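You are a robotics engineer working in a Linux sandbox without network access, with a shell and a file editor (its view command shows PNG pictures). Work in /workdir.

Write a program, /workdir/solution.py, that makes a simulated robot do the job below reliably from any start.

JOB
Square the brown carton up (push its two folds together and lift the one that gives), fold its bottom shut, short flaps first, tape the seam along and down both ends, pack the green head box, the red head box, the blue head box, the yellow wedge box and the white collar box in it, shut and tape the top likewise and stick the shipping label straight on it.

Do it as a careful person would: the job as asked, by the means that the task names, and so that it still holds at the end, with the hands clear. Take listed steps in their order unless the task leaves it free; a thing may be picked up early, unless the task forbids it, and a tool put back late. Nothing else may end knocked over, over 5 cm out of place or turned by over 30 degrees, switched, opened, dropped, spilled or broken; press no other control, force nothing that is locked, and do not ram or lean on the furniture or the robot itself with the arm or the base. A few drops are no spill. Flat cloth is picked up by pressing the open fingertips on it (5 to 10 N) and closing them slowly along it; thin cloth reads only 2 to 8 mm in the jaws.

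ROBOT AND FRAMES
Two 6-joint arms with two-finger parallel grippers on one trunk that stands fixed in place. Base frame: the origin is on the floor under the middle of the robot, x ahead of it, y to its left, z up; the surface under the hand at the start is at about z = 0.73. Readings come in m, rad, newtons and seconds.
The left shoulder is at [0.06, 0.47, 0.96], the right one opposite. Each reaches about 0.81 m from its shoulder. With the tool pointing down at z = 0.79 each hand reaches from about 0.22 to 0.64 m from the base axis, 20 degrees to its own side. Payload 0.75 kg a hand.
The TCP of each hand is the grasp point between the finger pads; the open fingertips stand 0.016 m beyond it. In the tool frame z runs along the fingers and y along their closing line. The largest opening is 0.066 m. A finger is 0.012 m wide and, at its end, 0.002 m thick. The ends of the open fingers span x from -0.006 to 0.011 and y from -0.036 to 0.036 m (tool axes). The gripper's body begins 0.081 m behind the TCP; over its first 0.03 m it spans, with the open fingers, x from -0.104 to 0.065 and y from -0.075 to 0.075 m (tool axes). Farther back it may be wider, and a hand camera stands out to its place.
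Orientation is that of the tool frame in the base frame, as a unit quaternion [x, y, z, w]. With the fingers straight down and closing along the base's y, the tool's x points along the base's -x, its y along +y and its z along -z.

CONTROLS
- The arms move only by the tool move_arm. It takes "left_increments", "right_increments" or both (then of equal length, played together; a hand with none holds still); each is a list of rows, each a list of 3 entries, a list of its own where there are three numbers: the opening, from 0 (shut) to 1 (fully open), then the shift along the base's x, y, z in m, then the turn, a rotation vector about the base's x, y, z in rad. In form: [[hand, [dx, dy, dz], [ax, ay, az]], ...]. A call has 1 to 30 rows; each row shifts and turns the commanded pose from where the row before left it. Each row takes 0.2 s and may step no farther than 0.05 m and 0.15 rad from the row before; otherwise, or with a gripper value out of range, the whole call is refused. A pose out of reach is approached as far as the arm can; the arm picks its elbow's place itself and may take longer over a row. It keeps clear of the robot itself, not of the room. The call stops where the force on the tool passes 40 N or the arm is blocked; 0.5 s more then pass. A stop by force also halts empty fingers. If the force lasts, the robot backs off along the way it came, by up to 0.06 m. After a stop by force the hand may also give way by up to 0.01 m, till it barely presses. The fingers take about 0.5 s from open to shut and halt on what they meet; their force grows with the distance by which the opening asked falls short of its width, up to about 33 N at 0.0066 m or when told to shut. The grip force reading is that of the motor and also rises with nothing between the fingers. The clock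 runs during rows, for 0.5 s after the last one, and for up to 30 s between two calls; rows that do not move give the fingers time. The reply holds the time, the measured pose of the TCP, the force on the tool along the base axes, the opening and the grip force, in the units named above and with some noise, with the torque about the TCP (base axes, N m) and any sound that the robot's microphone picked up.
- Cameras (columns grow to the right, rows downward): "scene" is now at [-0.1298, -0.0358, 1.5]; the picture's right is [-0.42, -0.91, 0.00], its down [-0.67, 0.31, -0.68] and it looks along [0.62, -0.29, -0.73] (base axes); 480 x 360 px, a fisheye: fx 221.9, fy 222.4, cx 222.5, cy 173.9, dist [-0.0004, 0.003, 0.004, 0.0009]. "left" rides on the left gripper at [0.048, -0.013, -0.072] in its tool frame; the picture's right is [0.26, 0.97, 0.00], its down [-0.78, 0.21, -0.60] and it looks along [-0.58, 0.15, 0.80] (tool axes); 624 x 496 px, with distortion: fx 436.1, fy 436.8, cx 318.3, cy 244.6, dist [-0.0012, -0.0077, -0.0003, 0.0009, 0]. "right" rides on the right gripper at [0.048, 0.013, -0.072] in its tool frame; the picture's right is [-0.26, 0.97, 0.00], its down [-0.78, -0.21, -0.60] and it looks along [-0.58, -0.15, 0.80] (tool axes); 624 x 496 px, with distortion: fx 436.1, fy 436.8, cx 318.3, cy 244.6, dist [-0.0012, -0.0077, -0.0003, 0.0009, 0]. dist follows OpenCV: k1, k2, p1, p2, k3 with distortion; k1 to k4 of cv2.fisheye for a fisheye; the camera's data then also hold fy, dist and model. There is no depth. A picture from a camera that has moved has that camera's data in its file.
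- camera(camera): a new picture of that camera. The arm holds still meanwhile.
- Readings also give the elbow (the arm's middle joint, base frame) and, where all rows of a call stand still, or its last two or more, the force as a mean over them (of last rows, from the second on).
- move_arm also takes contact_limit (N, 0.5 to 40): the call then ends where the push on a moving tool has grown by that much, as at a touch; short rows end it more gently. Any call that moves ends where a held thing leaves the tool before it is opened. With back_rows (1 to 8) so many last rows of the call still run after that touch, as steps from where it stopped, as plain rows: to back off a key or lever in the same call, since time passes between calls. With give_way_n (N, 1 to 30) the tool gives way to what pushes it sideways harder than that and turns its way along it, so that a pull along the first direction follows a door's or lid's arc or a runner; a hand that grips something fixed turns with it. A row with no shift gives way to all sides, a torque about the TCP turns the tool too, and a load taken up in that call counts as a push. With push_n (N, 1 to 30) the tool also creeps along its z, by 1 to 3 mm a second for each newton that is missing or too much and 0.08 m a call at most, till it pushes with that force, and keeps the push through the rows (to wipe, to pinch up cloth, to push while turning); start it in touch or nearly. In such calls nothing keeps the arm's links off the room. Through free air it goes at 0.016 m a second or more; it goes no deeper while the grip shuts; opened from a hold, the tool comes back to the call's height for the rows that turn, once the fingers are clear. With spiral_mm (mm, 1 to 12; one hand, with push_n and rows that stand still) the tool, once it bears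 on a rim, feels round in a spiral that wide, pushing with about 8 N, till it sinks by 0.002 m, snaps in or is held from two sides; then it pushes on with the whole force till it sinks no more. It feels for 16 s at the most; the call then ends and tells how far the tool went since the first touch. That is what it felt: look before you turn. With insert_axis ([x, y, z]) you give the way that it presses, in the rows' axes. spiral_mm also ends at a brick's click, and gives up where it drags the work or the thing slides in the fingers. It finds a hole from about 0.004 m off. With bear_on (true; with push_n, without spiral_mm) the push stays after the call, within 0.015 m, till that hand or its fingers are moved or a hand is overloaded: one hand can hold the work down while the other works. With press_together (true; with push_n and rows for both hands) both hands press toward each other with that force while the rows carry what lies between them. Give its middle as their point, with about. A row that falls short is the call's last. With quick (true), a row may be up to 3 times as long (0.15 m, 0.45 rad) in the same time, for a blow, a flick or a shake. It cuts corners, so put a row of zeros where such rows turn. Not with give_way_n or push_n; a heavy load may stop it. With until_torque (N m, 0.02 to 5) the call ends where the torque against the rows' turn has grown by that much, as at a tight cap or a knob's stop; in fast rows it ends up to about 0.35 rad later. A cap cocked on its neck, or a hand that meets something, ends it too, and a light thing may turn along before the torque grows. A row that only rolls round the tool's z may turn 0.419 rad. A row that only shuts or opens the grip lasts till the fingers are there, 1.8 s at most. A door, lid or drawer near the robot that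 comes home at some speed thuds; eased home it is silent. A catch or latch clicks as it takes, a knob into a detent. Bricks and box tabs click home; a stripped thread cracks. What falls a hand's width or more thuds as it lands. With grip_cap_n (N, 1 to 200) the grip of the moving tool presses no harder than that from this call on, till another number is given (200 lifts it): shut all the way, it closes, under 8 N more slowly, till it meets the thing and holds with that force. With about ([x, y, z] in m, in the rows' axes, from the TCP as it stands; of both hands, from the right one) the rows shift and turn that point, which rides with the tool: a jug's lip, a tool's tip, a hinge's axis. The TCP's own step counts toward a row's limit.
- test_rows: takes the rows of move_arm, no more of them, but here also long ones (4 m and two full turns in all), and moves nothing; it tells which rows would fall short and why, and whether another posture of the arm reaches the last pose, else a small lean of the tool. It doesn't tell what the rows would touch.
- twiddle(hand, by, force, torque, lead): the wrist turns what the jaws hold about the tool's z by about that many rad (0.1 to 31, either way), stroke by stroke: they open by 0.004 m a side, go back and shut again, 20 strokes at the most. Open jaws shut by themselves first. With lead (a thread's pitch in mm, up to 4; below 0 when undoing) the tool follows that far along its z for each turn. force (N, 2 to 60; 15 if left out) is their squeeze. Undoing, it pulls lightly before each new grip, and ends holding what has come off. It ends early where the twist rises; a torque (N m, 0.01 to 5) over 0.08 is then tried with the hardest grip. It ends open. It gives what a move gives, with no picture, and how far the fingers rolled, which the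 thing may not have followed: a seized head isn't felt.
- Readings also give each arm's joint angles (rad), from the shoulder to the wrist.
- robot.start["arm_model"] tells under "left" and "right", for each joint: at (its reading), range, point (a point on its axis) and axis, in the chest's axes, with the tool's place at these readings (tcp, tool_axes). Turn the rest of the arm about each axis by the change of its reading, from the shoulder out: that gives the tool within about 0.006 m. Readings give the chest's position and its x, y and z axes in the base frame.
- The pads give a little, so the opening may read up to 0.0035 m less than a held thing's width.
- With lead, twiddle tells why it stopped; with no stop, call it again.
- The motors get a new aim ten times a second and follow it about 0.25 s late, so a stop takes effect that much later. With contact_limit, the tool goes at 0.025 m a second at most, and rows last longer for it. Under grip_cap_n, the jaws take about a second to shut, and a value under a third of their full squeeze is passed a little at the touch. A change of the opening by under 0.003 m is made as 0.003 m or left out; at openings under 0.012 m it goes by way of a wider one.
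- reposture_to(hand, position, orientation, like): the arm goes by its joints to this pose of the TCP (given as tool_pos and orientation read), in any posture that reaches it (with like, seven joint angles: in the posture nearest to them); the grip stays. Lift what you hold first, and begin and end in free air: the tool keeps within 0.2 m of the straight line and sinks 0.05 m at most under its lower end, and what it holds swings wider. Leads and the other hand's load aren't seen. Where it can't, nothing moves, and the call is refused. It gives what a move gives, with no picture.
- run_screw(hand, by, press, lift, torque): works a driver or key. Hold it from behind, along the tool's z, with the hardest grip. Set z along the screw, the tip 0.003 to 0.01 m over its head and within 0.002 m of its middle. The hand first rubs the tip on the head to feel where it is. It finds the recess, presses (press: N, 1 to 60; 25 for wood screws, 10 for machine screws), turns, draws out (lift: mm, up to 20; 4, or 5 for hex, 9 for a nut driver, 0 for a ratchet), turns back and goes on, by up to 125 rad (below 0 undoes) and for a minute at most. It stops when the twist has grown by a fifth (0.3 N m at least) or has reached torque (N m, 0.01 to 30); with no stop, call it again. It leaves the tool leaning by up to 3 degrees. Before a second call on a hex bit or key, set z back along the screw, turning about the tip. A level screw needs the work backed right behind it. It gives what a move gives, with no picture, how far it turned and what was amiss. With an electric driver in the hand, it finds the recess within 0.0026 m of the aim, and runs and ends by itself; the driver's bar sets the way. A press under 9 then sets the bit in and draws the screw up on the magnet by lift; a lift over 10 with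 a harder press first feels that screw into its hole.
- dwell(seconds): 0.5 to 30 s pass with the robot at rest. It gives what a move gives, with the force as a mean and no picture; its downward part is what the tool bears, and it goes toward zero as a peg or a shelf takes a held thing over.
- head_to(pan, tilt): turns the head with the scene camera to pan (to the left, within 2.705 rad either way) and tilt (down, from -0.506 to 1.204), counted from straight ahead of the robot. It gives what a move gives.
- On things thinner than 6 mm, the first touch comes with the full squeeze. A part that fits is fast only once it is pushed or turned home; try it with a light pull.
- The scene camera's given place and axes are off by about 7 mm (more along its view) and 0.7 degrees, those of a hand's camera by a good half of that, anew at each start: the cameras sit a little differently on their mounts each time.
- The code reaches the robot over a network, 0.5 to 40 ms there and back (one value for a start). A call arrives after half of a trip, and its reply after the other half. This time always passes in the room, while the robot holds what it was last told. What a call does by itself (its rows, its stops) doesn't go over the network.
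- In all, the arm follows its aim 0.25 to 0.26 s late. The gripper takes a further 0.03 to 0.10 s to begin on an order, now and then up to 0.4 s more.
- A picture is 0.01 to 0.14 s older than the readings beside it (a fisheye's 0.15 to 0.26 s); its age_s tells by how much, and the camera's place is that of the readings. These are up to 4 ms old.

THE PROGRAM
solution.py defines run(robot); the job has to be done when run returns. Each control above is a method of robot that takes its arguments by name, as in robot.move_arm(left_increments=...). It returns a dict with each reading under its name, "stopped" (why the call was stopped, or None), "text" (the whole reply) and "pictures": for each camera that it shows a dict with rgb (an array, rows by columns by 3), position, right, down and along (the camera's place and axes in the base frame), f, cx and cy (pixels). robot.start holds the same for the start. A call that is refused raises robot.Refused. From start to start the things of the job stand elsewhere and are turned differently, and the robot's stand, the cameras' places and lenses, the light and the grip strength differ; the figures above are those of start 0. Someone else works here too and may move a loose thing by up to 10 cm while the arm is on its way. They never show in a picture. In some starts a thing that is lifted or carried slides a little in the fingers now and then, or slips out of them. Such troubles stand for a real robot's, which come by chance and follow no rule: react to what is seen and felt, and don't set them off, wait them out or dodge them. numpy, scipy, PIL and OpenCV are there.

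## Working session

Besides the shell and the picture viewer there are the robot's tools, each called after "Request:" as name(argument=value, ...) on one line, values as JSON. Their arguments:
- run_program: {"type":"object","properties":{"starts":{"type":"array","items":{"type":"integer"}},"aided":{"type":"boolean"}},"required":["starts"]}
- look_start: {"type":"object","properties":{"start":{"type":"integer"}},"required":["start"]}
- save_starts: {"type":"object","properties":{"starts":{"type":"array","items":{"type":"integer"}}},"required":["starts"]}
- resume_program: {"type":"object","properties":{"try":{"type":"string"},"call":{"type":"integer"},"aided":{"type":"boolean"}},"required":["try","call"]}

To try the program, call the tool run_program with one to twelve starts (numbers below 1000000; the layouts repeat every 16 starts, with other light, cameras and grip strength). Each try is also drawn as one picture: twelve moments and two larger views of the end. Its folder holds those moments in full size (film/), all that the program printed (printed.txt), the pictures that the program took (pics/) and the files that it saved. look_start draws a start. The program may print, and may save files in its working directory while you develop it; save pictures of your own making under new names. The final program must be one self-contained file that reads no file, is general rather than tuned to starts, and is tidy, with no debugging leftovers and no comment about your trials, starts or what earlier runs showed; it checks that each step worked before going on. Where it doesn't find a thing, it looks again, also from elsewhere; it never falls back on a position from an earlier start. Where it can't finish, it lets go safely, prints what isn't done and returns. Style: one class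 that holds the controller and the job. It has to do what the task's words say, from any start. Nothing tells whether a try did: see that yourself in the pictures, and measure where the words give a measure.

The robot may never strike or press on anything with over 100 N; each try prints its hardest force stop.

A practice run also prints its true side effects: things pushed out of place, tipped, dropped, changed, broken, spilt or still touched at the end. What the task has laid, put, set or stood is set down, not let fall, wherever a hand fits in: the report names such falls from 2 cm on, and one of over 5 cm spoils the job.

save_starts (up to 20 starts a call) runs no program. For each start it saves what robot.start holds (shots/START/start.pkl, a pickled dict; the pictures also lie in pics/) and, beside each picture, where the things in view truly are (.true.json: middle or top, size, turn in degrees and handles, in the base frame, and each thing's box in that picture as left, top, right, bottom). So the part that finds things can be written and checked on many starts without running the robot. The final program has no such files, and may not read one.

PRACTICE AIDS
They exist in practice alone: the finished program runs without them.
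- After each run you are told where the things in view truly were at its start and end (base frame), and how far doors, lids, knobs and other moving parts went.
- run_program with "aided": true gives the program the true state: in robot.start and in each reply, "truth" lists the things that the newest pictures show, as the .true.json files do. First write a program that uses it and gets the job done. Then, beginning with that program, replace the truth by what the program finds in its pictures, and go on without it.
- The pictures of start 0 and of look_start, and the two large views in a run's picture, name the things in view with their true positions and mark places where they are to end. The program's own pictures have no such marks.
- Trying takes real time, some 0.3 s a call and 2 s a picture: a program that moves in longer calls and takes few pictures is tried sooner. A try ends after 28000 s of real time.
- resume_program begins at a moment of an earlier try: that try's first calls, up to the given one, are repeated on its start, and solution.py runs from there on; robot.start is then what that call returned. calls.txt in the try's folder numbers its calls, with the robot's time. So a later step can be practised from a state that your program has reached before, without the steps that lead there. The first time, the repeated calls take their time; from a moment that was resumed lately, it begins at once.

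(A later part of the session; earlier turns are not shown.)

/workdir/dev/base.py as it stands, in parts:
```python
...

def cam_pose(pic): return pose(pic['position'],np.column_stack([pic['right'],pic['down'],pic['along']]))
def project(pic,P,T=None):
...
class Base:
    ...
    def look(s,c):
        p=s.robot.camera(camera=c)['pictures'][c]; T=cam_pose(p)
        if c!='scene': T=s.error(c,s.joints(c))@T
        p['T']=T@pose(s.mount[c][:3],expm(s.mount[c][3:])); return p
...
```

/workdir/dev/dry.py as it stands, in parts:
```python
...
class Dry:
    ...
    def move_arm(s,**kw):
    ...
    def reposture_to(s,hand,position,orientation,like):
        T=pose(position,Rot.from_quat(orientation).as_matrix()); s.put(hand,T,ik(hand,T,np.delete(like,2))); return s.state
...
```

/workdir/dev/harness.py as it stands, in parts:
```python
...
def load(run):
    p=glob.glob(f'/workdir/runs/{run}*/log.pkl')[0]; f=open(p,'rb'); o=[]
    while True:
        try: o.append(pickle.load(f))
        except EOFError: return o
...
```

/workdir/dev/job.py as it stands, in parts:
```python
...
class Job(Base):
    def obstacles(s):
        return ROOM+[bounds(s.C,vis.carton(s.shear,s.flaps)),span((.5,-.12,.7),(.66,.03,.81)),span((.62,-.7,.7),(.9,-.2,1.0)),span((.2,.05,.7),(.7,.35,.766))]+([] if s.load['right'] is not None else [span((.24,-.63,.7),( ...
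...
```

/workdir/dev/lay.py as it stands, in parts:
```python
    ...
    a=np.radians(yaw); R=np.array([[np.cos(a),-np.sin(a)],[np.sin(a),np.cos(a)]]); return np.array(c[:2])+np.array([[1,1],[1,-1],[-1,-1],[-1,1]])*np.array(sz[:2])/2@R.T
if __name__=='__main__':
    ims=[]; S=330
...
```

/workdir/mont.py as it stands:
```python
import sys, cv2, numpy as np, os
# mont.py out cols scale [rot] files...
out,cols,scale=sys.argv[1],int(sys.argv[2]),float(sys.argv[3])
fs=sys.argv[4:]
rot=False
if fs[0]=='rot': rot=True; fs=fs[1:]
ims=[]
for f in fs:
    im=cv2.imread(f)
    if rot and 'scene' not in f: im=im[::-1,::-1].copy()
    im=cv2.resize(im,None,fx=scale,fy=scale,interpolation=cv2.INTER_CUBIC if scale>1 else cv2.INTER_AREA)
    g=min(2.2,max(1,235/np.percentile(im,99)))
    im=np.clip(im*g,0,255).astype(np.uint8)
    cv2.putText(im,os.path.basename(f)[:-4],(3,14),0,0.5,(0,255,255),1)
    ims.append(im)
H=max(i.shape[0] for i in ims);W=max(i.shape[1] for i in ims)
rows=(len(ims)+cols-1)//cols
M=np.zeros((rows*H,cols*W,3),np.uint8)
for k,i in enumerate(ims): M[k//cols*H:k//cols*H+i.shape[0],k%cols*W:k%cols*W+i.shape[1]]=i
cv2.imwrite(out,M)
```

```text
truly, parts that move: brown carton left wall turns from 90 (shut) to 0 (open) degrees: 2 at the start, 2 to 2 on the way, 2 at the end; brown carton left bottom flap turns from 90 (shut) to 0 (open) degrees: 0 at the start, 0 to 0 on the way, 0 at the end; brown carton front bottom flap turns from 90 (shut) to 0 (open) degrees: 0 at the start, 0 to 0 on the way, 0 at the end; brown carton left top flap turns from 90 (shut) to 0 (open) degrees: 0 at the start, 0 to 0 on the way, 0 at the end; brown carton front top flap turns from 90 (shut) to 0 (open) degrees: 0 at the start, 0 to 0 on the way, 0 at the end; brown carton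 back wall turns from 90 (shut) to 0 (open) degrees: 178 at the start, 178 to 178 on the way, 178 at the end; brown carton back bottom flap turns from 90 (shut) to 0 (open) degrees: 0 at the start, 0 to 0 on the way, 0 at the end; brown carton back top flap turns from 90 (shut) to 0 (open) degrees: 0 at the start, 0 to 0 on the way, 0 at the end
71.7 121.4954903125763 13:04:50
                                                                                                                                                                                                                                                                                                                                                                                                                                                                                                                                                                                                                                                                                                                                                                                                                                                                                                                                                                                                                                                                                                                                                                                                                                                                                                                                                                                                                                                                                                                                                            .

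start 14: the program ran to its end; ended at 72 s after 33 calls; force stops 0; side effects: none; picture: runs/054_start14/film.png
truly, at the start (base frame, m): brown carton middle [0.38, -0.224, 0.732], turned -92.0 degrees; green head box middle [0.263, -0.078, 0.745], turned -140.0 degrees; brown carton inside top [0.338, -0.223, 0.808], turned -92.0 degrees; red head box middle [0.374, 0.037, 0.746], turned -33.0 degrees; blue head box middle [0.284, 0.162, 0.747], turned -77.0 degrees; yellow wedge box middle [0.55, -0.235, 0.745], turned 149.0 degrees; white collar box middle [0.525, -0.018, 0.744], turned -154.0 degrees; shipping label middle [0.624, -0.118, 0.805], turned -89.0 degrees; brown carton back wall middle [0.376, -0.374, 0.741], turned to 178.0 degrees (shut 90.0, open 0.0); brown carton back bottom flap middle [0.29, -0.371, 0.741], turned to 0.0 degrees (shut 90.0, open 0.0); brown carton back top flap middle [0.462, -0.376, 0.741], turned to 0.0 degrees (shut 90.0, open 0.0); brown carton front bottom flap middle [0.294, -0.222, 0.732], turned to 0.0 degrees (shut 90.0, open 0.0); brown carton front top flap middle [0.467, -0.226, 0.732], turned to 0.0 degrees (shut 90.0, open 0.0); brown carton left wall middle [0.381, -0.189, 0.738], turned to 2.0 degrees (shut 90.0, open 0.0); brown carton left bottom flap middle [0.299, -0.187, 0.738], turned to 0.0 degrees (shut 90.0, open 0.0); brown carton left top flap middle [0.464, -0.191, 0.738], turned to 0.0 degrees (shut 90.0, open 0.0)
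truly, at the end (base frame, m): brown carton middle [0.38, -0.224, 0.732], turned -92.0 degrees; green head box middle [0.263, -0.078, 0.745], turned -140.0 degrees; brown carton inside top [0.338, -0.223, 0.808], turned -92.0 degrees; red head box middle [0.374, 0.037, 0.746], turned -33.0 degrees; blue head box middle [0.284, 0.162, 0.747], turned -77.0 degrees; yellow wedge box middle [0.55, -0.235, 0.745], turned 149.0 degrees; white collar box middle [0.525, -0.018, 0.744], turned -154.0 degrees; shipping label middle [0.624, -0.118, 0.805], turned -89.0 degrees; red tape gun middle [0.433, -0.666, 0.759], turned 29.0 degrees
truly, parts that move: brown carton back wall turns from 90 (shut) to 0 (open) degrees: 178 at the start, 178 to 178 on the way, 178 at the end; brown carton back bottom flap turns from 90 (shut) to 0 (open) degrees: 0 at the start, 0 to 0 on the way, 0 at the end; brown carton back top flap turns from 90 (shut) to 0 (open) degrees: 0 at the start, 0 to 0 on the way, 0 at the end; brown carton front bottom flap turns from 90 (shut) to 0 (open) degrees: 0 at the start, 0 to 0 on the way, 0 at the end; brown carton front top flap turns from 90 (shut) to 0 (open) degrees: 0 at the start, 0 to 0 on the way, 0 at the end; brown carton left wall turns from 90 (shut) to 0 (open) degrees: 2 at the start, 2 to 2 on the way, 2 at the end; brown carton left bottom flap turns from 90 (shut) to 0 (open) degrees: 0 at the start, 0 to 0 on the way, 0 at the end; brown carton left top flap turns from 90 (shut) to 0 (open) degrees: 0 at the start, 0 to 0 on the way, 0 at the end
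71.7 148.50877118110657 13:03:09
                                                                                                                                                                                                                                                                                                                                                                                                                                                                                                                                                                                                                                                                                                                                                                                                                                                                                                                                                                                                                                                                                                                                                                                                                                                                                                                                                                                                                                                                                                                                                            .

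start 15: the program ran to its end; ended at 73 s after 33 calls; force stops 0; side effects: none; picture: runs/054_start15/film.png
truly, at the start (base frame, m): brown carton middle [0.336, -0.104, 0.732], turned -92.0 degrees; green head box middle [0.388, 0.061, 0.745], turned -172.0 degrees; brown carton inside top [0.294, -0.103, 0.808], turned -92.0 degrees; red head box middle [0.276, 0.172, 0.746], turned 170.0 degrees; blue head box middle [0.382, 0.269, 0.747], turned -6.0 degrees; yellow wedge box middle [0.412, 0.146, 0.745], turned 132.0 degrees; white collar box middle [0.524, -0.172, 0.744], turned 42.0 degrees; shipping label middle [0.618, 0.074, 0.805], turned -64.0 degrees; brown carton left wall middle [0.337, -0.069, 0.738], turned to 2.0 degrees (shut 90.0, open 0.0); brown carton left bottom flap middle [0.255, -0.066, 0.738], turned to 0.0 degrees (shut 90.0, open 0.0); brown carton back wall middle [0.331, -0.254, 0.741], turned to 178.0 degrees (shut 90.0, open 0.0); brown carton left top flap middle [0.42, -0.072, 0.738], turned to 0.0 degrees (shut 90.0, open 0.0); brown carton front top flap middle [0.422, -0.108, 0.732], turned to 0.0 degrees (shut 90.0, open 0.0); brown carton back bottom flap middle [0.244, -0.251, 0.741], turned to 0.0 degrees (shut 90.0, open 0.0); brown carton back top flap middle [0.417, -0.257, 0.741], turned to 0.0 degrees (shut 90.0, open 0.0); label feeder middle [0.641, 0.085, 0.767], turned -64.0 degrees
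truly, at the end (base frame, m): brown carton middle [0.336, -0.104, 0.732], turned -92.0 degrees; green head box middle [0.388, 0.061, 0.745], turned -172.0 degrees; brown carton inside top [0.294, -0.103, 0.808], turned -92.0 degrees; red head box middle [0.276, 0.172, 0.746], turned 170.0 degrees; blue head box middle [0.382, 0.269, 0.747], turned -6.0 degrees; yellow wedge box middle [0.412, 0.146, 0.745], turned 132.0 degrees; white collar box middle [0.524, -0.172, 0.744], turned 42.0 degrees; shipping label middle [0.618, 0.074, 0.805], turned -64.0 degrees; red tape gun middle [0.414, -0.507, 0.759], turned 9.0 degrees
truly, parts that move: brown carton left wall turns from 90 (shut) to 0 (open) degrees: 2 at the start, 2 to 2 on the way, 2 at the end; brown carton left bottom flap turns from 90 (shut) to 0 (open) degrees: 0 at the start, 0 to 0 on the way, 0 at the end; brown carton back wall turns from 90 (shut) to 0 (open) degrees: 178 at the start, 178 to 178 on the way, 178 at the end; brown carton left top flap turns from 90 (shut) to 0 (open) degrees: 0 at the start, 0 to 0 on the way, 0 at the end; brown carton front top flap turns from 90 (shut) to 0 (open) degrees: 0 at the start, 0 to 0 on the way, 0 at the end; brown carton back bottom flap turns from 90 (shut) to 0 (open) degrees: 0 at the start, 0 to 0 on the way, 0 at the end; brown carton back top flap turns from 90 (shut) to 0 (open) degrees: 0 at the start, 0 to 0 on the way, 0 at the end; brown carton right wall turns from 90 (shut) to 0 (open) degrees: 2 at the start, 2 to 2 on the way, 2 at the end
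72.9 141.38740158081055 13:04:01
                                                                                                                                                                                                                                                                                                                                                                                                                                                                                                                                                                                                                                                                                                                                                                                                                                                                                                                                                                                                                                                                                                                                                                                                                                                                                                                                                                                                                                                                                                                                                            .
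```

```bash
cd /workdir; python3 mont.py tmp/a.png 4 0.62 rot $(ls runs/054_start8/pics/*.png | grep -v /000_)
```

```text
(no output)
```

View /workdir/tmp/a.png

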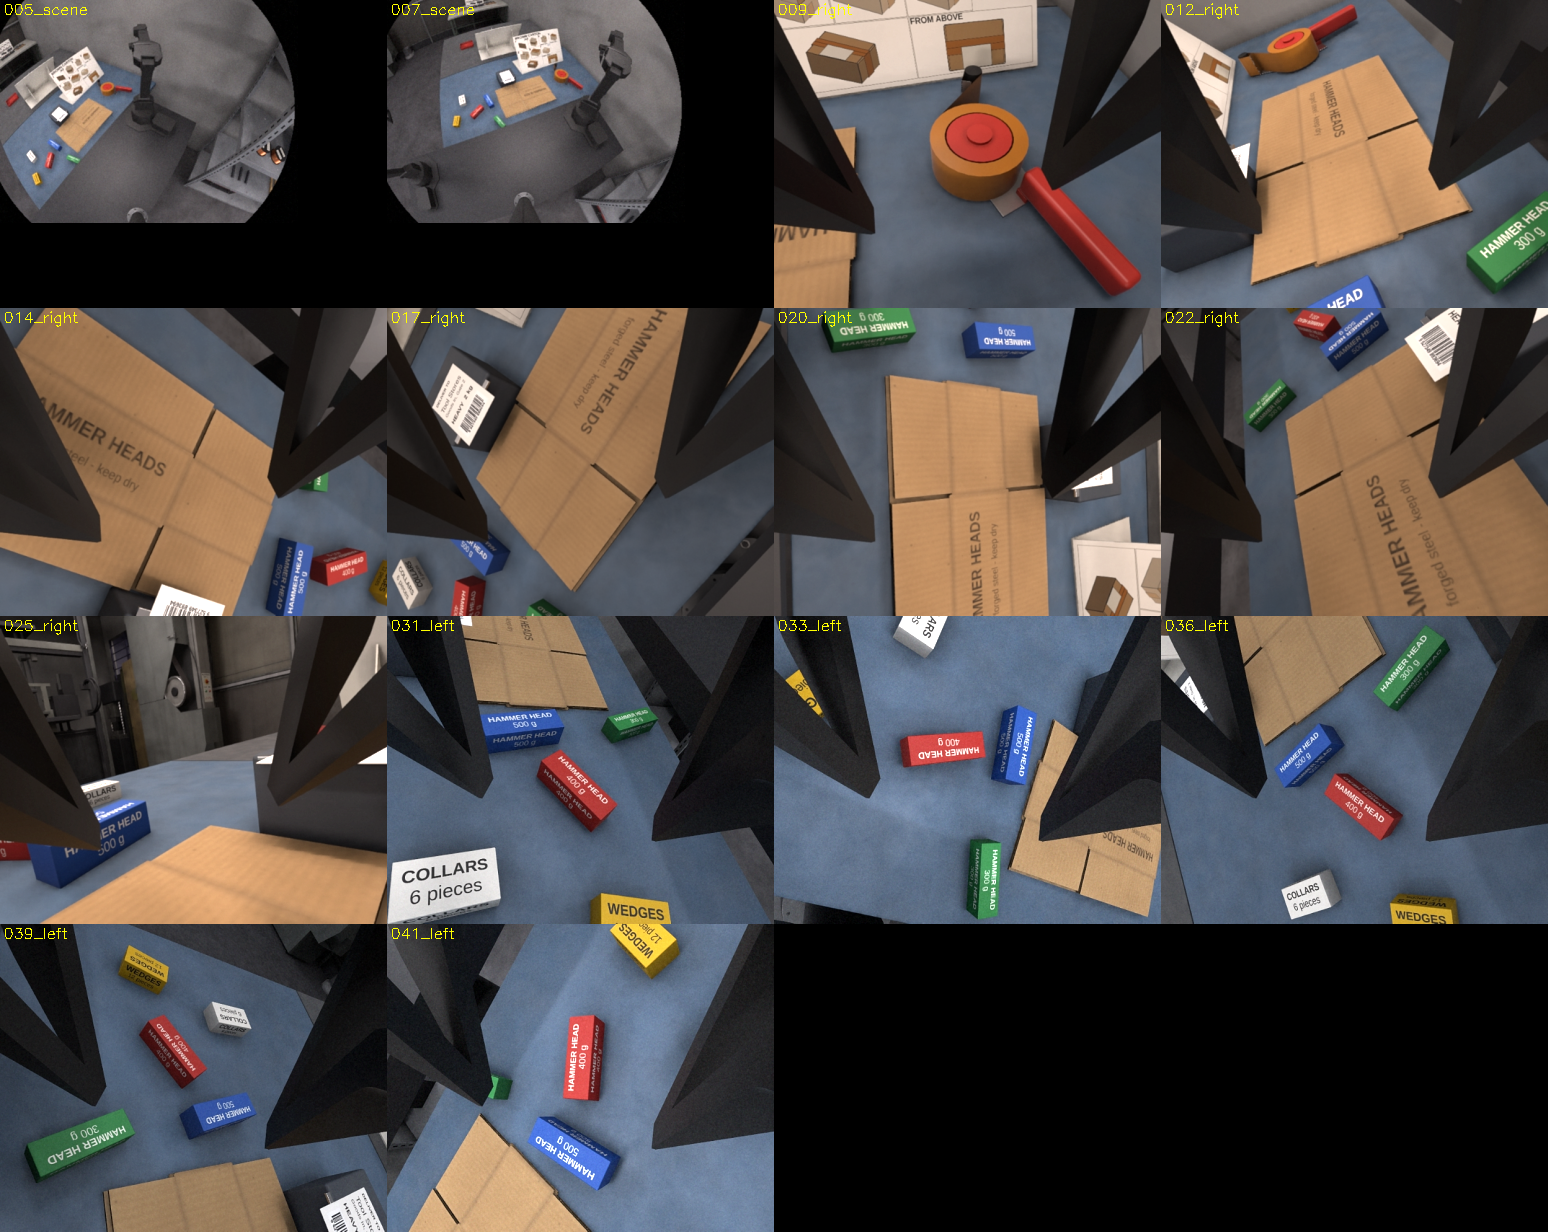

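```bash
cd /workdir && cat > tmp/col.py <<'E'
import sys; sys.path.insert(0,'dev')
from base import *; from harness import *
def runpics(n):
    f=open(glob.glob(f'runs/05[34]_start{n}/log.pkl')[0],'rb'); o=[]
    while True:
        try: k,name,kw,r=pickle.load(f)
        except EOFError: return o
        if name=='camera': o.append((kw['camera'],r['pictures'][kw['camera']],r))
if __name__=='__main__':
  H={c:np.zeros((300,500)) for c in('scene','hand')}; H2=np.zeros((300,500))
  for n in range(16):
    line=''
    for i,(c,p,r) in enumerate(runpics(n)):
        if i in (0,8): continue
        f=cv2.GaussianBlur(p['rgb'].astype(np.float32),(0,0),.8)+4; L=np.log(f); a=L[...,0]-L[...,2]; b=L[...,1]-(L[...,0]+L[...,2])/2; l=L.max(2)
        g=np.mgrid[.2:.62:.01,-.68:.33:.01].reshape(2,-1).T; u=project(p,np.c_[g,np.full(len(g),.73)]).round().astype(int); u=u[(u>=0).all(1)&(u<a.shape[::-1]).all(1)]
        A,B,Ll=a[u[:,1],u[:,0]],b[u[:,1],u[:,0]],l[u[:,1],u[:,0]]; m=(A<-.2)&(A>-.95)&(Ll>np.log(45))
        a0,b0,l0=np.median(A[m]),np.median(B[m]),np.median(Ll[m])
        if i in(1,2,4,9,11): line+=f' {c[0]}({a0:.2f} {b0:.2f} {np.exp(l0):.0f} {m.mean():.1f})'
        k=l>l0-.7
        if c=='scene': k[:]=0; k[u[:,1],u[:,0]]=1
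        H['scene' if c=='scene' else 'hand']+=np.histogram2d(-(b-b0)[k],(a-a0)[k],(300,500),((-1.2,.9),(-1,2.5)))[0]
        if c!='scene': H2+=np.histogram2d(-(l-l0).ravel(),(a-a0).ravel(),(300,500),((-1.2,2.3),(-1,2.5)))[0]
    print(n,line)
  o=[]
  for h,(y0,y1) in ((H['hand'],(1.2,-.9)),(cv2.GaussianBlur(H['scene'],(0,0),1)*9,(1.2,-.9)),(H2,(1.2,-2.3))):
    im=cv2.applyColorMap((np.log1p(h)/np.log1p(h.max())*255).astype(np.uint8),cv2.COLORMAP_TURBO)
    for x in np.arange(-.5,2.5,.5): X=int((x+1)/3.5*500); im[::4,X]=255; cv2.putText(im,str(x),(X,295),0,.35,(255,255,255))
    for y in np.arange(-2,1.1,.5):
        Y=int((y0-y)/(y0-y1)*300)
        if Y<300: im[Y,::4]=255; cv2.putText(im,str(y),(0,Y),0,.35,(255,255,255))
    o.append(im)
  cv2.imwrite('tmp/a.png',np.hstack(o))
E
python3 tmp/col.py
```

```text
0  s(-0.23 -0.01 91 0.5) r(-0.36 0.02 77 0.6) r(-0.37 0.02 88 0.4) l(-0.23 -0.02 91 0.3) l(-0.21 -0.02 97 0.2)
1  s(-0.27 -0.00 137 0.5) r(-0.22 -0.03 127 0.4) r(-0.23 -0.03 127 0.4) l(-0.22 -0.01 113 0.3) l(-0.21 -0.01 129 0.2)
2  s(-0.23 0.03 114 0.5) r(-0.21 0.03 107 0.1) r(-0.22 0.03 105 0.2) l(-0.23 0.02 104 0.3) l(-0.22 0.01 112 0.4)
3  s(-0.49 -0.06 94 0.0) r(-0.22 0.02 87 0.3) r(-0.22 0.02 82 0.2) l(-0.25 0.02 81 0.4) l(-0.24 0.02 86 0.5)
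4  s(-0.24 0.01 127 0.5) r(-0.21 0.01 74 0.0) r(-0.21 0.02 81 0.1) l(-0.22 0.01 101 0.3) l(-0.21 0.01 88 0.2)
5  s(-0.38 -0.02 107 0.0) r(-0.22 0.04 71 0.1) r(-0.22 0.04 87 0.3) l(-0.22 0.04 81 0.2) l(-0.21 0.03 91 0.1)
6  s(-0.24 0.02 115 0.5) r(-0.33 0.02 98 0.5) r(-0.35 0.02 92 0.5) l(-0.34 0.02 104 0.5) l(-0.33 0.02 97 0.5)
7  s(-0.24 0.04 125 0.5) r(-0.23 0.03 111 0.5) r(-0.26 0.03 100 0.5) l(-0.28 0.04 94 0.4) l(-0.26 0.04 98 0.5)
8  s(-0.29 -0.02 104 0.5) r(-0.22 -0.01 96 0.3) r(-0.22 -0.02 97 0.3) l(-0.37 -0.01 99 0.4) l(-0.36 -0.01 110 0.5)
9  s(-0.25 0.02 105 0.5) r(-0.24 0.01 92 0.5) r(-0.25 0.01 96 0.4) l(-0.23 -0.00 92 0.3) l(-0.22 -0.00 98 0.3)
10  s(-0.24 0.00 99 0.5) r(-0.28 0.00 92 0.5) r(-0.29 0.00 85 0.4) l(-0.22 -0.01 92 0.2) l(-0.22 -0.01 86 0.2)
11  s(-0.31 -0.01 136 0.5) r(-0.27 -0.01 125 0.5) r(-0.28 -0.01 121 0.4) l(-0.32 0.00 131 0.4) l(-0.31 0.00 132 0.5)
12  s(-0.27 -0.01 113 0.5) r(-0.23 -0.00 82 0.4) r(-0.24 -0.00 94 0.4) l(-0.26 0.00 106 0.3) l(-0.25 0.00 112 0.4)
13  s(-0.31 0.03 102 0.5) r(-0.32 0.01 87 0.6) r(-0.32 0.01 91 0.4) l(-0.30 0.00 102 0.3) l(-0.29 0.00 98 0.3)
14  s(-0.21 -0.00 113 0.1) r(-0.24 0.02 103 0.5) r(-0.27 0.02 101 0.5) l(-0.27 0.01 107 0.4) l(-0.25 0.01 100 0.5)
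15  s(-0.23 0.00 100 0.5) r(-0.29 0.01 85 0.6) r(-0.30 0.01 86 0.4) l(-0.22 0.00 86 0.2) l(-0.21 0.00 99 0.1)
```

View /workdir/tmp/a.png

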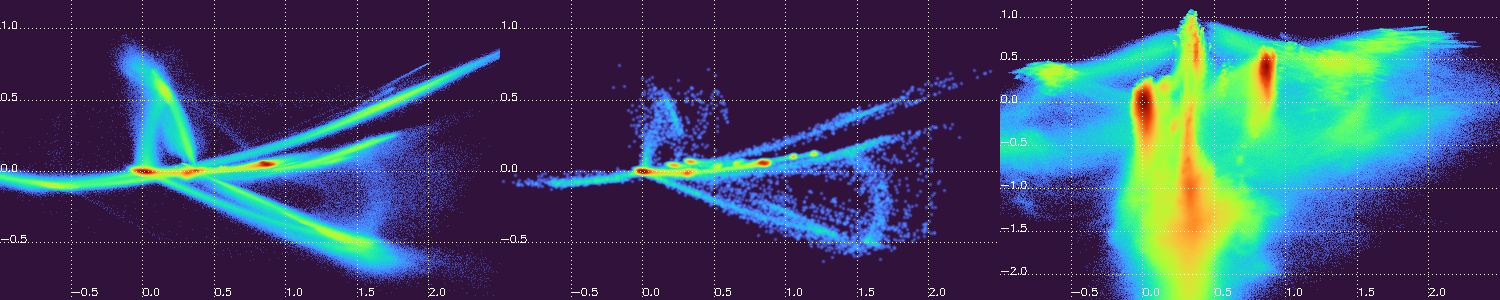

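```bash
mkdir -p /workdir/src && cd /workdir/src && cat > 00_head.py <<'E'
"""Squares, tapes, packs and labels a carton with two arms.

Poses are 4 x 4 matrices in the base frame. Lengths are in metres, forces in newtons, joint angles in
radians and all other angles in degrees.
"""
import math

import cv2
import numpy as np
from scipy.ndimage import map_coordinates
from scipy.spatial.transform import Rotation

X, Y, UP = np.eye(3)
HANDS = ('left', 'right')
OTHER = {'left': 'right', 'right': 'left'}
SIDE = {'left': 1, 'right': -1}

# The arms.
SHOULDER = {hand: np.array([.06, .47 * SIDE[hand], .96]) for hand in HANDS}
UPPER_ARM, FOREARM, TOOL, ELBOW_BEND = .3059, .3, .1997, .1957
LIMITS = np.array([[-3.054, 3.054], [-1.815, 1.2217], [.035, 3.106],
                   [-3.054, 3.054], [-1.8326, 2.199], [-3.054, 3.054]])
SERVO_GIVE = 1 / np.array([75., 260., 150., 38., 95., 40.])  # rad per N m, seen by the motors
LINK_GIVE = np.array([0, .0002, .0005, .006, .005, 0])  # rad per N m, unseen by the motors
STRIDE = np.array([1, 1, .8, .45, .45, .3])  # how much of the arm each joint swings
JAW = .066
TIP = np.array([.0035, 0, .017])
LENS = {hand: (np.array([.048, -.013 * SIDE[hand], -.072]), np.array([-.58, .15 * SIDE[hand], .8]))
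        for hand in HANDS}
FINGER_BALLS = np.array([[.0035, .002, .011, .006], [.002, .006, -.005, .01],
                         [0, .011, -.025, .015], [-.003, .016, -.05, .02]])
PALM_BALLS = np.array(
    [[x, y, -.095, .022] for x in (-.02, .01) for y in (-.055, -.028, 0, .028, .055)]
    + [[-.085, 0, -.108, .034], [-.05, 0, -.12, .025], [.05, .013, -.08, .018], [.05, -.013, -.08, .018],
       [0, 0, -.135, .04], [0, 0, -.17, .04], [0, 0, -.2, .045]])

# The things.
TABLE = .73
LENGTH, WIDTH, HEIGHT, FLAP, BOARD = .22, .15, .096, .076, .0035
BOXES = {'green': (.092, .03, .03), 'red': (.098, .033, .033), 'blue': (.104, .035, .035),
         'yellow': (.07, .04, .03), 'white': (.08, .045, .028)}
BOX_WEIGHTS = {'green': 3., 'red': 4., 'blue': 5., 'yellow': 1., 'white': 1.}
LABEL, FEEDER = (.114, .076), (.118, .12, .075)
GUN_HEIGHT = .029  # of its handle's middle as it lies; the gun's x runs from there to its nose
ROLLER = np.array([.231, -.0326, 0])
ROLL = np.array([.1285, .026, 0])
E
cat > 10_geom.py <<'E'


# Geometry.

def unit(v):
    return np.asarray(v, float) / np.linalg.norm(v)


def cos(degrees):
    return math.cos(math.radians(degrees))


def sin(degrees):
    return math.sin(math.radians(degrees))


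def rx(a):
    return np.array([[1, 0, 0], [0, cos(a), -sin(a)], [0, sin(a), cos(a)]])


def ry(a):
    return np.array([[cos(a), 0, sin(a)], [0, 1, 0], [-sin(a), 0, cos(a)]])


def rz(a):
    return np.array([[cos(a), -sin(a), 0], [sin(a), cos(a), 0], [0, 0, 1]])


def rotvec(matrix):
    return Rotation.from_matrix(matrix).as_rotvec()


def rotation(vector):
    return cv2.Rodrigues(np.array(vector, float))[0]


def wrap(angle, period=360):
    return (angle + period / 2) % period - period / 2


def pose(position=(0, 0, 0), axes=None):
    frame = np.eye(4)
    frame[:3, 3] = position
    if axes is not None:
        frame[:3, :3] = axes
    return frame


def turned(axes):
    return pose(axes=axes)


def flat(place, height=TABLE):
    """The pose of a place on the table, given as x, y and heading."""
    return pose([place[0], place[1], height], rz(place[2]))


def heading(frame):
    return math.degrees(math.atan2(frame[1, 0], frame[0, 0]))


def inverse(frame):
    return pose(-frame[:3, :3].T @ frame[:3, 3], frame[:3, :3].T)


def apply(frame, points):
    return np.asarray(points, float) @ frame[:3, :3].T + frame[:3, 3]


def shifted(frame, step):
    return pose(frame[:3, 3] + step, frame[:3, :3])


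def nudged(frame, twist):
    return frame @ pose(twist[:3], rotation(twist[3:]))


def difference(a, b):
    """The shift and the rotation vector from pose a to pose b."""
    return np.r_[b[:3, 3] - a[:3, 3], rotvec(b[:3, :3] @ a[:3, :3].T)]


def moved(frame, twist):
    return pose(frame[:3, 3] + twist[:3], rotation(twist[3:]) @ frame[:3, :3])


def blend(a, b, share):
    return moved(a, difference(a, b) * share)


def aim(toward, tilt=0, roll=0):
    """Tool axes: straight down, leaned by tilt to point toward a heading, then rolled."""
    return rz(toward) @ ry(180 - tilt) @ rz(roll)


def tip_at(point, axes, tip=TIP):
    return pose(np.asarray(point, float) - axes @ tip, axes)


def eye_at(hand, point, distance, axes):
    """The tool pose from which that hand's camera looks at a point."""
    place, along = LENS[hand]
    return tip_at(point, axes, place + distance * unit(along))


# Shapes are lists of convex parts, each an array of its corners.

CUBE = np.array([[x, y, z] for x in (-.5, .5) for y in (-.5, .5) for z in (-.5, .5)])


def slab(size, middle=(0, 0, 0)):
    return CUBE * size + middle


def drum(middle, radius, low, high):
    return np.array([[radius * cos(a), radius * sin(a), z] for a in range(0, 360, 15) for z in (low, high)]) + middle


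def placed(frame, parts):
    return [apply(frame, part) for part in parts]


def bounds(frame, parts):
    """A box round parts that are given in a frame, as its pose and half its size."""
    low, high = np.vstack(parts).min(0), np.vstack(parts).max(0)
    return frame @ pose((low + high) / 2), (high - low) / 2


def carton_parts(corner=90., upper=(0, 0, 0, 0), lower=(0, 0, 0, 0)):
    """Walls and flaps about the carton's middle, in the order -y, -x, +y, +x; a flap is shut at 90 degrees."""
    long, short = X * LENGTH, np.array([-cos(corner), sin(corner), 0]) * WIDTH
    ring = np.array([long, 0 * long, short, short + long]) - (long + short) / 2
    parts = []
    for k in range(4):
        run = ring[(k + 1) % 4] - ring[k]
        size = np.linalg.norm(run)
        wall = pose(ring[k] + run / 2, rz(math.degrees(math.atan2(run[1], run[0])))) @ pose(Y * BOARD / 2)
        half = HEIGHT / 2 - .004 * (k % 2)
        parts.append(apply(wall, slab((size, BOARD, 2 * half))))
        for end, angle in ((1, upper[k]), (-1, lower[k])):
            hinge = wall @ pose(UP * end * half, rx(end * angle))
            parts.append(apply(hinge, slab((size - .006, BOARD, FLAP), UP * end * FLAP / 2)))
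    return parts


def lying_pose(place, corner):
    """The carton lying on a long wall, whose middle is at the place and whose left fold is toward its heading."""
    return flat(place, TABLE + BOARD) @ pose([-cos(corner) * WIDTH / 2, 0, sin(corner) * WIDTH / 2], rx(90))


def gun_layers(frame):
    handle = slab((.133, .022, .03), (.0015, 0, 0))
    return [('red', placed(frame, [handle, drum(ROLL, .036, .025, .027)])),
            ('brown', placed(frame, [drum(ROLL, .052, -.024, .024)]))]


def feeder_layers(place):
    """The place is that of the label; its heading leads from the loose end to the feeder."""
    label = slab((*LABEL, .0002), UP * FEEDER[2])
    body = slab(FEEDER, (.026, 0, FEEDER[2] / 2))
    return [('paper', placed(flat(place), [label])), ('grey', placed(flat(place), [label, body]))]


def box_layers(name, place, floor=TABLE):
    return [(name, placed(flat(place, floor), [slab(BOXES[name], UP * BOXES[name][2] / 2)]))]
E
cat > 20_kin.py <<'E'


# Kinematics.

def chain(hand, q):
    """The tool's pose, and a point on each joint's axis with its direction."""
    s, d = -SIDE[hand], np.degrees(q)
    waist = rz(s * d[0])
    elbow = SHOULDER[hand] + waist @ ry(d[1] + math.degrees(ELBOW_BEND))[:, 2] * UPPER_ARM
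    forearm = waist @ ry(d[1] + d[2])
    wrist = elbow + forearm[:, 2] * FOREARM
    palm = forearm @ rz(s * d[3]) @ ry(d[4])
    points = np.array([SHOULDER[hand], SHOULDER[hand], elbow, elbow, wrist, wrist])
    axes = np.array([s * UP, waist[:, 1], waist[:, 1], s * forearm[:, 2], palm[:, 1], s * palm[:, 2]])
    return pose(wrist + palm[:, 2] * TOOL, palm @ rz(s * d[5])), points, axes


def forward(hand, q):
    return chain(hand, q)[0]


def solve(hand, frame, near=None, bend=1):
    """Joint angles for a tool pose, or None: those nearest to near, else those with the wrist bent that way."""
    s, wrist = -SIDE[hand], frame[:3, 3] - frame[:3, 2] * TOOL - SHOULDER[hand]
    reach = np.linalg.norm(wrist)
    if not .05 < reach < UPPER_ARM + FOREARM - 1e-4:
        return None
    waist, pitch = math.atan2(wrist[1], wrist[0]), math.acos(wrist[2] / reach)
    upper = pitch - math.acos((UPPER_ARM ** 2 + reach ** 2 - FOREARM ** 2) / (2 * UPPER_ARM * reach))
    fore = pitch + math.acos((FOREARM ** 2 + reach ** 2 - UPPER_ARM ** 2) / (2 * FOREARM * reach))
    m = (rz(math.degrees(waist)) @ ry(math.degrees(fore))).T @ frame[:3, :3]
    found = []
    for b in (bend,) if near is None else (1, -1):
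        q = np.array([s * waist, upper - ELBOW_BEND, fore - upper + ELBOW_BEND,
                      s * math.atan2(b * m[1, 2], b * m[0, 2]), b * math.acos(np.clip(m[2, 2], -1, 1)),
                      s * math.atan2(b * m[2, 1], -b * m[2, 0])])
        if near is None:
            return q
        q[[3, 5]] += 2 * np.pi * np.round((near - q)[[3, 5]] / (2 * np.pi))
        found.append(q)
    return min(found, key=lambda q: np.abs(q - near).sum())


def margin(q):
    """How far the joints are from their limits and the elbow from being straight."""
    return -1. if q is None else min(np.min(q - LIMITS[:, 0]), np.min(LIMITS[:, 1] - q), q[2] - .55)


def sag(hand, q):
    """The bend of each link under the arm's own weight."""
    tool, points, axes = chain(hand, q)
    shoulder, elbow, wrist = points[::2]
    masses = ((.8, shoulder + .7 * (elbow - shoulder), 2), (.7, (elbow + wrist) / 2, 3),
              (1., wrist + .085 * tool[:3, 2] - .008 * tool[:3, 0], 6))
    torque = np.zeros(6)
    for mass, middle, joints in masses:
        arm = middle - points[:joints]
        torque[:joints] += 9.81 * mass * (arm[:, 0] * axes[:joints, 1] - arm[:, 1] * axes[:joints, 0])
    return LINK_GIVE * torque


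def hand_balls(opening):
    finger = FINGER_BALLS + [0, opening / 2, 0, 0]
    return np.vstack([finger, finger * [1, -1, 1, 1], PALM_BALLS])


def arm_balls(hand, q, balls):
    """Middles and radii of balls that cover the arm, with the given ones at its tool."""
    tool, points, _ = chain(hand, q)
    shoulder, elbow, wrist = points[::2]
    shares = np.arange(6)[:, None] / 6
    middles = [apply(tool, balls[:, :3]), elbow + shares * (wrist - elbow), shoulder + shares[4:] * (elbow - shoulder)]
    return np.vstack(middles), np.r_[balls[:, 3], .055, .045, .04, .04, .04, .04, .05, .05]


def distances(points, boxes):
    """The signed distance from each point to the nearest of the boxes."""
    frames, halves = np.array([frame for frame, _ in boxes]), np.array([half for _, half in boxes])
    excess = np.abs((points - frames[:, None, :3, 3]) @ frames[:, :3, :3]) - halves[:, None]
    return (np.linalg.norm(np.maximum(excess, 0), axis=2) + np.minimum(excess.max(2), 0)).min(0)


def plan(start, goal, gap, room):
    """Joint-space waypoints whose gap to the surroundings is room, and near the ends as wide as they allow."""
    ends = ((start, gap(start)), (goal, gap(goal)))
    random = np.random.default_rng(0)

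    def apart(a, b):
        return np.linalg.norm((a - b) * STRIDE, axis=-1)

    def free(a, b):
        steps = np.linspace(a, b, int(apart(a, b) / .03) + 2)[1:]
        return all(gap(q) >= min(room, *(g - .002 + .08 * apart(q, end) for end, g in ends)) for q in steps)

    if free(start, goal):
        return [start, goal]
    trees = ([[start]], [[goal]])
    for attempt in range(2000):
        q = start + (goal - start) * random.random() + random.normal(size=6) * (.25 + attempt * .001) / STRIDE ** .5
        q = np.clip(q, LIMITS[:, 0] + .1, LIMITS[:, 1] - .1)
        if abs(q[4]) < .3 or q[4] * start[4] < 0 and q[4] * goal[4] < 0 or margin(q) < 0:
            continue
        halves = []
        for tree in trees:
            branch = tree[apart(np.array([b[-1] for b in tree]), q).argmin()]
            short = branch[-1] + (q - branch[-1]) * min(1, .15 / apart(branch[-1], q))
            if free(branch[-1], q):
                tree.append(branch + [q])
                halves.append(tree[-1])
            elif abs(short[4]) > .15 and free(branch[-1], short):
                tree.append(branch + [short])
        if len(halves) == 2:
            break
    else:
        return None
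    way = halves[0] + halves[1][-2::-1]
    for _ in range(25):
        (i, u), (j, v) = (divmod(share, 1) for share in np.sort(random.random(2)) * (len(way) - 1))
        i, j = int(i), int(j)
        a, b = way[i] + u * (way[i + 1] - way[i]), way[j] + v * (way[j + 1] - way[j])
        if i < j and min(abs(a[4]), abs(b[4])) > .15 and free(a, b):
            way = way[:i + 1] + [a, b] + way[j + 1:]
    kept = [0]
    while kept[-1] < len(way) - 1:
        i = kept[-1]
        kept.append(next((j for j in range(len(way) - 1, i + 1, -1) if free(way[i], way[j])), i + 1))
    return [way[i] for i in kept]
E
cat > 30_vis.py <<'E'


# Vision. A view is a picture with its camera's data; a layer is a colour's name with the parts that have it.

def project(view, camera, points):
    c, d = apply(inverse(camera), points), view['dist']
    if view['model'] == 'fisheye':
        r = np.hypot(c[:, 0], c[:, 1]) + 1e-12
        t = np.arctan2(r, c[:, 2])
        xy = c[:, :2] * (t * (1 + d[0] * t ** 2 + d[1] * t ** 4 + d[2] * t ** 6 + d[3] * t ** 8) / r)[:, None]
    else:
        u, v = (c[:, :2] / np.maximum(c[:, 2:], 1e-3)).T
        r2 = np.minimum(u * u + v * v, 2.)
        k = 1 + d[0] * r2 + d[1] * r2 ** 2 + d[4] * r2 ** 3
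        bend = np.clip([2 * d[2] * u * v + d[3] * (r2 + 2 * u * u), d[2] * (r2 + 2 * v * v) + 2 * d[3] * u * v], -.1, .1)
        xy = np.column_stack([u * k, v * k]) + bend.T
    return xy * view['focal'] + view['middle']


def sample(image, pixels):
    return map_coordinates(image, [pixels[..., 1], pixels[..., 0]], order=1)


def chroma(view):
    """Logarithms of red over blue, of green over both, and of the brightness."""
    r, g, b = np.log(cv2.GaussianBlur(view['rgb'], (0, 0), .8) + 4).transpose(2, 0, 1)
    return np.array([r - b, g - (r + b) / 2, np.maximum(np.maximum(r, g), b)])


def table_grid(step, height):
    x, y = np.mgrid[.15:.72:step, -.8:.45:step]
    return np.dstack([x, y, np.full(x.shape, height)])


def mat_colour(views):
    """The chroma of the mat, which is the bluest large patch on the table."""
    found = []
    for view in views:
        pixels = project(view, view['pose'], table_grid(.005, TABLE)[10:-20, 25:-25].reshape(-1, 3))
        found.append(np.column_stack([sample(channel, pixels) for channel in chroma(view)]))
    found = np.vstack(found)
    found = found[found[:, 2] > np.percentile(found[found[:, 2] > 0, 2], 75) - .8]
    mat = np.percentile(found, 15, axis=0)
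    for _ in range(5):
        mat = np.median(found[np.abs(found[:, 0] - mat[0]) < .08], axis=0)
    return mat


def colour_maps(view, mat):
    """For each colour, how surely each pixel has it."""
    warm, green, bright = chroma(view) - mat[:, None, None].astype(np.float32)
    yellowish = green - np.maximum(.16, .28 * warm - .15)
    reddish = -green - .1 * warm - .03
    neutral = ((warm - .15) / .15, (.55 - warm) / .15, (.15 - np.abs(green)) / .1)
    tests = {'brown': ((warm - .58) / .3, -reddish / .1, -yellowish / .1),
             'tape': ((warm - 1.1) / .2, -reddish / .1, -yellowish / .1),
             'yellow': ((warm - .8) / .4, yellowish / .1),
             'red': ((warm - .65) / .4, reddish / .15),
             'green': ((green - .25) / .25, (.65 - warm) / .2),
             'blue': ((-.27 - warm) / .25,),
             'white': (*neutral, (bright + .45) / .3),
             'paper': (*neutral, (bright - .2) / .3),
             'grey': ((warm - .1) / .15, *neutral[1:], (np.abs(bright + .1) - .3) / .2),
             'dark': ((warm + .1) / .1, (1. - warm) / .2, (.2 - np.abs(green)) / .1, (-.65 - bright) / .2)}
    return {name: np.clip(.5 + np.minimum.reduce(terms), 0, 1) for name, terms in tests.items()}


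def contours(view, camera, parts, step):
    """Each part's outline as a polygon whose points lie at a share of the way between two numbered corners."""
    found, first = [], 0
    for part in parts:
        local = apply(inverse(camera), part)
        if local[:, 2].min() > .02:
            ring = cv2.convexHull((local[:, :2] / local[:, 2:]).astype(np.float32), returnPoints=False).ravel()
            after = np.roll(ring, -1)
            counts = np.maximum(1, np.linalg.norm(part[ring] - part[after], axis=1) / step).astype(int)
            a, b, n = np.repeat(ring, counts), np.repeat(after, counts), np.repeat(counts, counts)
            share = (np.arange(len(n)) - np.repeat(np.cumsum(counts) - counts, counts)) / n
            polygon = project(view, camera, part[a] + share[:, None] * (part[b] - part[a]))
            found.append((polygon, a + first, b + first, share + .5 / n))
        first += len(part)
    return found


def paint(view, outlines):
    mask = np.zeros(view['blind'].shape, np.uint8)
    for polygon, *_ in outlines:
        cv2.fillConvexPoly(mask, np.round(np.clip(polygon, -9000, 9000) * 16).astype(np.int32), 1, shift=4)
    return mask


def cover(view, layers):
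    """How many pixels of the layers have their colour, how many can be seen, and how many of it lie just outside."""
    inside = seen = outside = 0.
    for colour, parts in layers:
        mask = paint(view, contours(view, view['pose'], parts, .06))
        x, y, w, h = cv2.boundingRect(mask)
        window = np.s_[max(y - 8, 0):y + h + 8, max(x - 8, 0):x + w + 8]
        mask, clear = mask[window], 1 - view['blind'][window]
        found = view['colours'][colour][window] * clear
        inside += (found * mask).sum()
        seen += (clear * mask).sum()
        outside += (found * (cv2.dilate(mask, np.ones((13, 13), np.uint8)) - mask)).sum()
    return inside, seen, outside


def match(view, layers):
    """The layers' agreement with the view, from 0 to 1."""
    inside, seen, outside = cover(view, layers)
    return inside / (seen + outside + 30)


def search(views, model, start, spans, rounds=4):
    """Scans one parameter after the other for the layers that cover most of their colour and least else."""
    def score(x):
        return sum(2.3 * inside - seen for inside, seen, _ in (cover(view, model(x)) for view in views))

    x = np.array(start, float)
    for scale in .55 ** np.arange(rounds):
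        for step in np.diag(spans)[np.nonzero(spans)]:
            x = max((x + step * scale * k / 3 for k in (0, 1, -1, 2, -2, 3, -3)), key=score)
    return x


def find_edges(view, camera, layers, reach):
    """Where the layers' outlines are seen: two corners, the share between them, the pixel and the normal."""
    found, first = [(np.zeros(0, int), np.zeros(0, int), np.zeros(0), np.zeros((0, 2)), np.zeros((0, 2)))], 0
    along = np.arange(-reach - 4., reach + 5.)
    for colour, parts in layers:
        outlines = contours(view, camera, parts, .006)
        first, base = first + sum(map(len, parts)), first
        if not outlines:
            continue
        mask = paint(view, outlines).astype(np.float32)
        pixel, a, b, share = (np.concatenate(column) for column in zip(*outlines))
        run = np.vstack([np.roll(polygon, -1, 0) - polygon for polygon, *_ in outlines])
        pixel, normal = pixel + run / 2, run[:, ::-1] * [1, -1] / (np.linalg.norm(run, axis=1)[:, None] + 1e-9)
        keep = np.nonzero((sample(mask, pixel - 3 * normal) > .9) & (sample(mask, pixel + 3 * normal) < .1))[0]
        line = pixel[keep, None] + normal[keep, None] * along[:, None]
        level, clear = sample(view['colours'][colour], line), sample(1 - view['blind'], line) > .9
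        windows = [np.lib.stride_tricks.sliding_window_view(v, 9, axis=1) for v in (level, clear)]
        drop = windows[0] @ np.array([1, 1, 1, 1, 0, -1, -1, -1, -1]) / 4 * windows[1].all(2)
        best = (drop * (1 - .3 * np.abs(along[4:-4]) / reach)).argmax(1)
        sure = drop[np.arange(len(keep)), best] > .45
        keep, best = keep[sure], best[sure]
        line = pixel[keep, None] + normal[keep, None] * (along[best + 4, None] + np.arange(-3, 4))[..., None]
        rgb = np.dstack([sample(view['rgb'][..., c], line) for c in range(3)])
        contrast = rgb[:, :1] - rgb[:, -1:]
        filled = np.clip(((rgb - rgb[:, -1:]) * contrast).sum(2) / ((contrast ** 2).sum(2) + 1), 0, 1).sum(1)
        found.append((a[keep] + base, b[keep] + base, share[keep],
                      line[:, 3] + normal[keep] * (filled - 3.5)[:, None], normal[keep]))
    return [np.concatenate(column) for column in zip(*found)]


def fit(views, model, start, spread, reaches=(12, 7, 4, 3), cameras=None):
    """Fits the outlines of model(x) to the edges in the views; cameras(x) gives their poses if these are sought too.

    Returns the parameters, their uncertainty and the number of edge points that agree in each view.
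    """
    def poses(x):
        return cameras(x) if cameras else [view['pose'] for view in views]

    def misses(x):
        corners = np.vstack([part for _, parts in model(x) for part in parts])
        return [((project(view, camera, corners[a] + share[:, None] * (corners[b] - corners[a])) - pixel) * normal).sum(1)
                for view, camera, (a, b, share, pixel, normal) in zip(views, poses(x), edges)]

    x, spread = np.array(start, float), np.array(spread, float)
    for reach in reaches:
        edges = [find_edges(view, camera, model(x), reach) for view, camera in zip(views, poses(x))]
        miss = np.concatenate(misses(x))
        slope = np.column_stack([(np.concatenate(misses(x + step * 1e-3)) - miss) * 1e3 for step in np.diag(spread)])
        scale, step = max(reach / 3, 1.), np.zeros(len(x))
        for _ in range(6):
            weight = 1 / (1 + ((miss + slope @ step) / scale) ** 2) ** 2 / (2 * scale) ** 2
            certainty = slope.T @ (slope * weight[:, None]) + np.eye(len(x))
            step = -np.linalg.solve(certainty, slope.T @ (weight * miss) + (x - start) / spread)
        x += step * spread
    return x, np.sqrt(np.diag(np.linalg.inv(certainty))) * spread, [int((np.abs(m) < 1.5).sum()) for m in misses(x)]


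def blobs(view, colour, height, inner, outer, count):
    """Places on the table where a disc is most of that colour and a ring round it least."""
    grid = table_grid(.004, height)
    pixels = project(view, view['pose'], grid.reshape(-1, 3))
    top = sample(view['colours'][colour] * (1 - view['blind']), pixels).reshape(grid.shape[:2])
    radius = np.hypot(*np.mgrid[-outer - .016:outer + .018:.004, -outer - .016:outer + .018:.004])
    disc, ring = radius < inner, np.abs(radius - outer - .008) < .008
    score = cv2.filter2D(top, -1, disc / disc.sum() - ring / ring.sum())
    for _ in range(count):
        best = np.unravel_index(score.argmax(), score.shape)
        if score[best] < .2:
            return
        yield grid[best][:2]
        score[np.linalg.norm(grid - grid[best], axis=2) < outer] = 0
E
cat > 40_ctrl.py <<'E'


class CartonPacker:
    """Controls both arms and does the job."""

    def __init__(self, robot):
        self.robot, self.reply = robot, robot.start
        self.offsets = {hand: np.zeros(6) for hand in HANDS}
        self.mounts = {camera: np.zeros(6) for camera in (*HANDS, 'scene')}
        self.mats = {}
        self.grip = dict.fromkeys(HANDS, 1.)
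        self.load = {hand: np.zeros((0, 4)) for hand in HANDS}  # balls round what is held, in tool axes
        self.weight = {hand: (TIP, 0.) for hand in HANDS}
        self.contact = dict.fromkeys(HANDS, TIP)
        self.push = {hand: np.zeros(3) for hand in HANDS}
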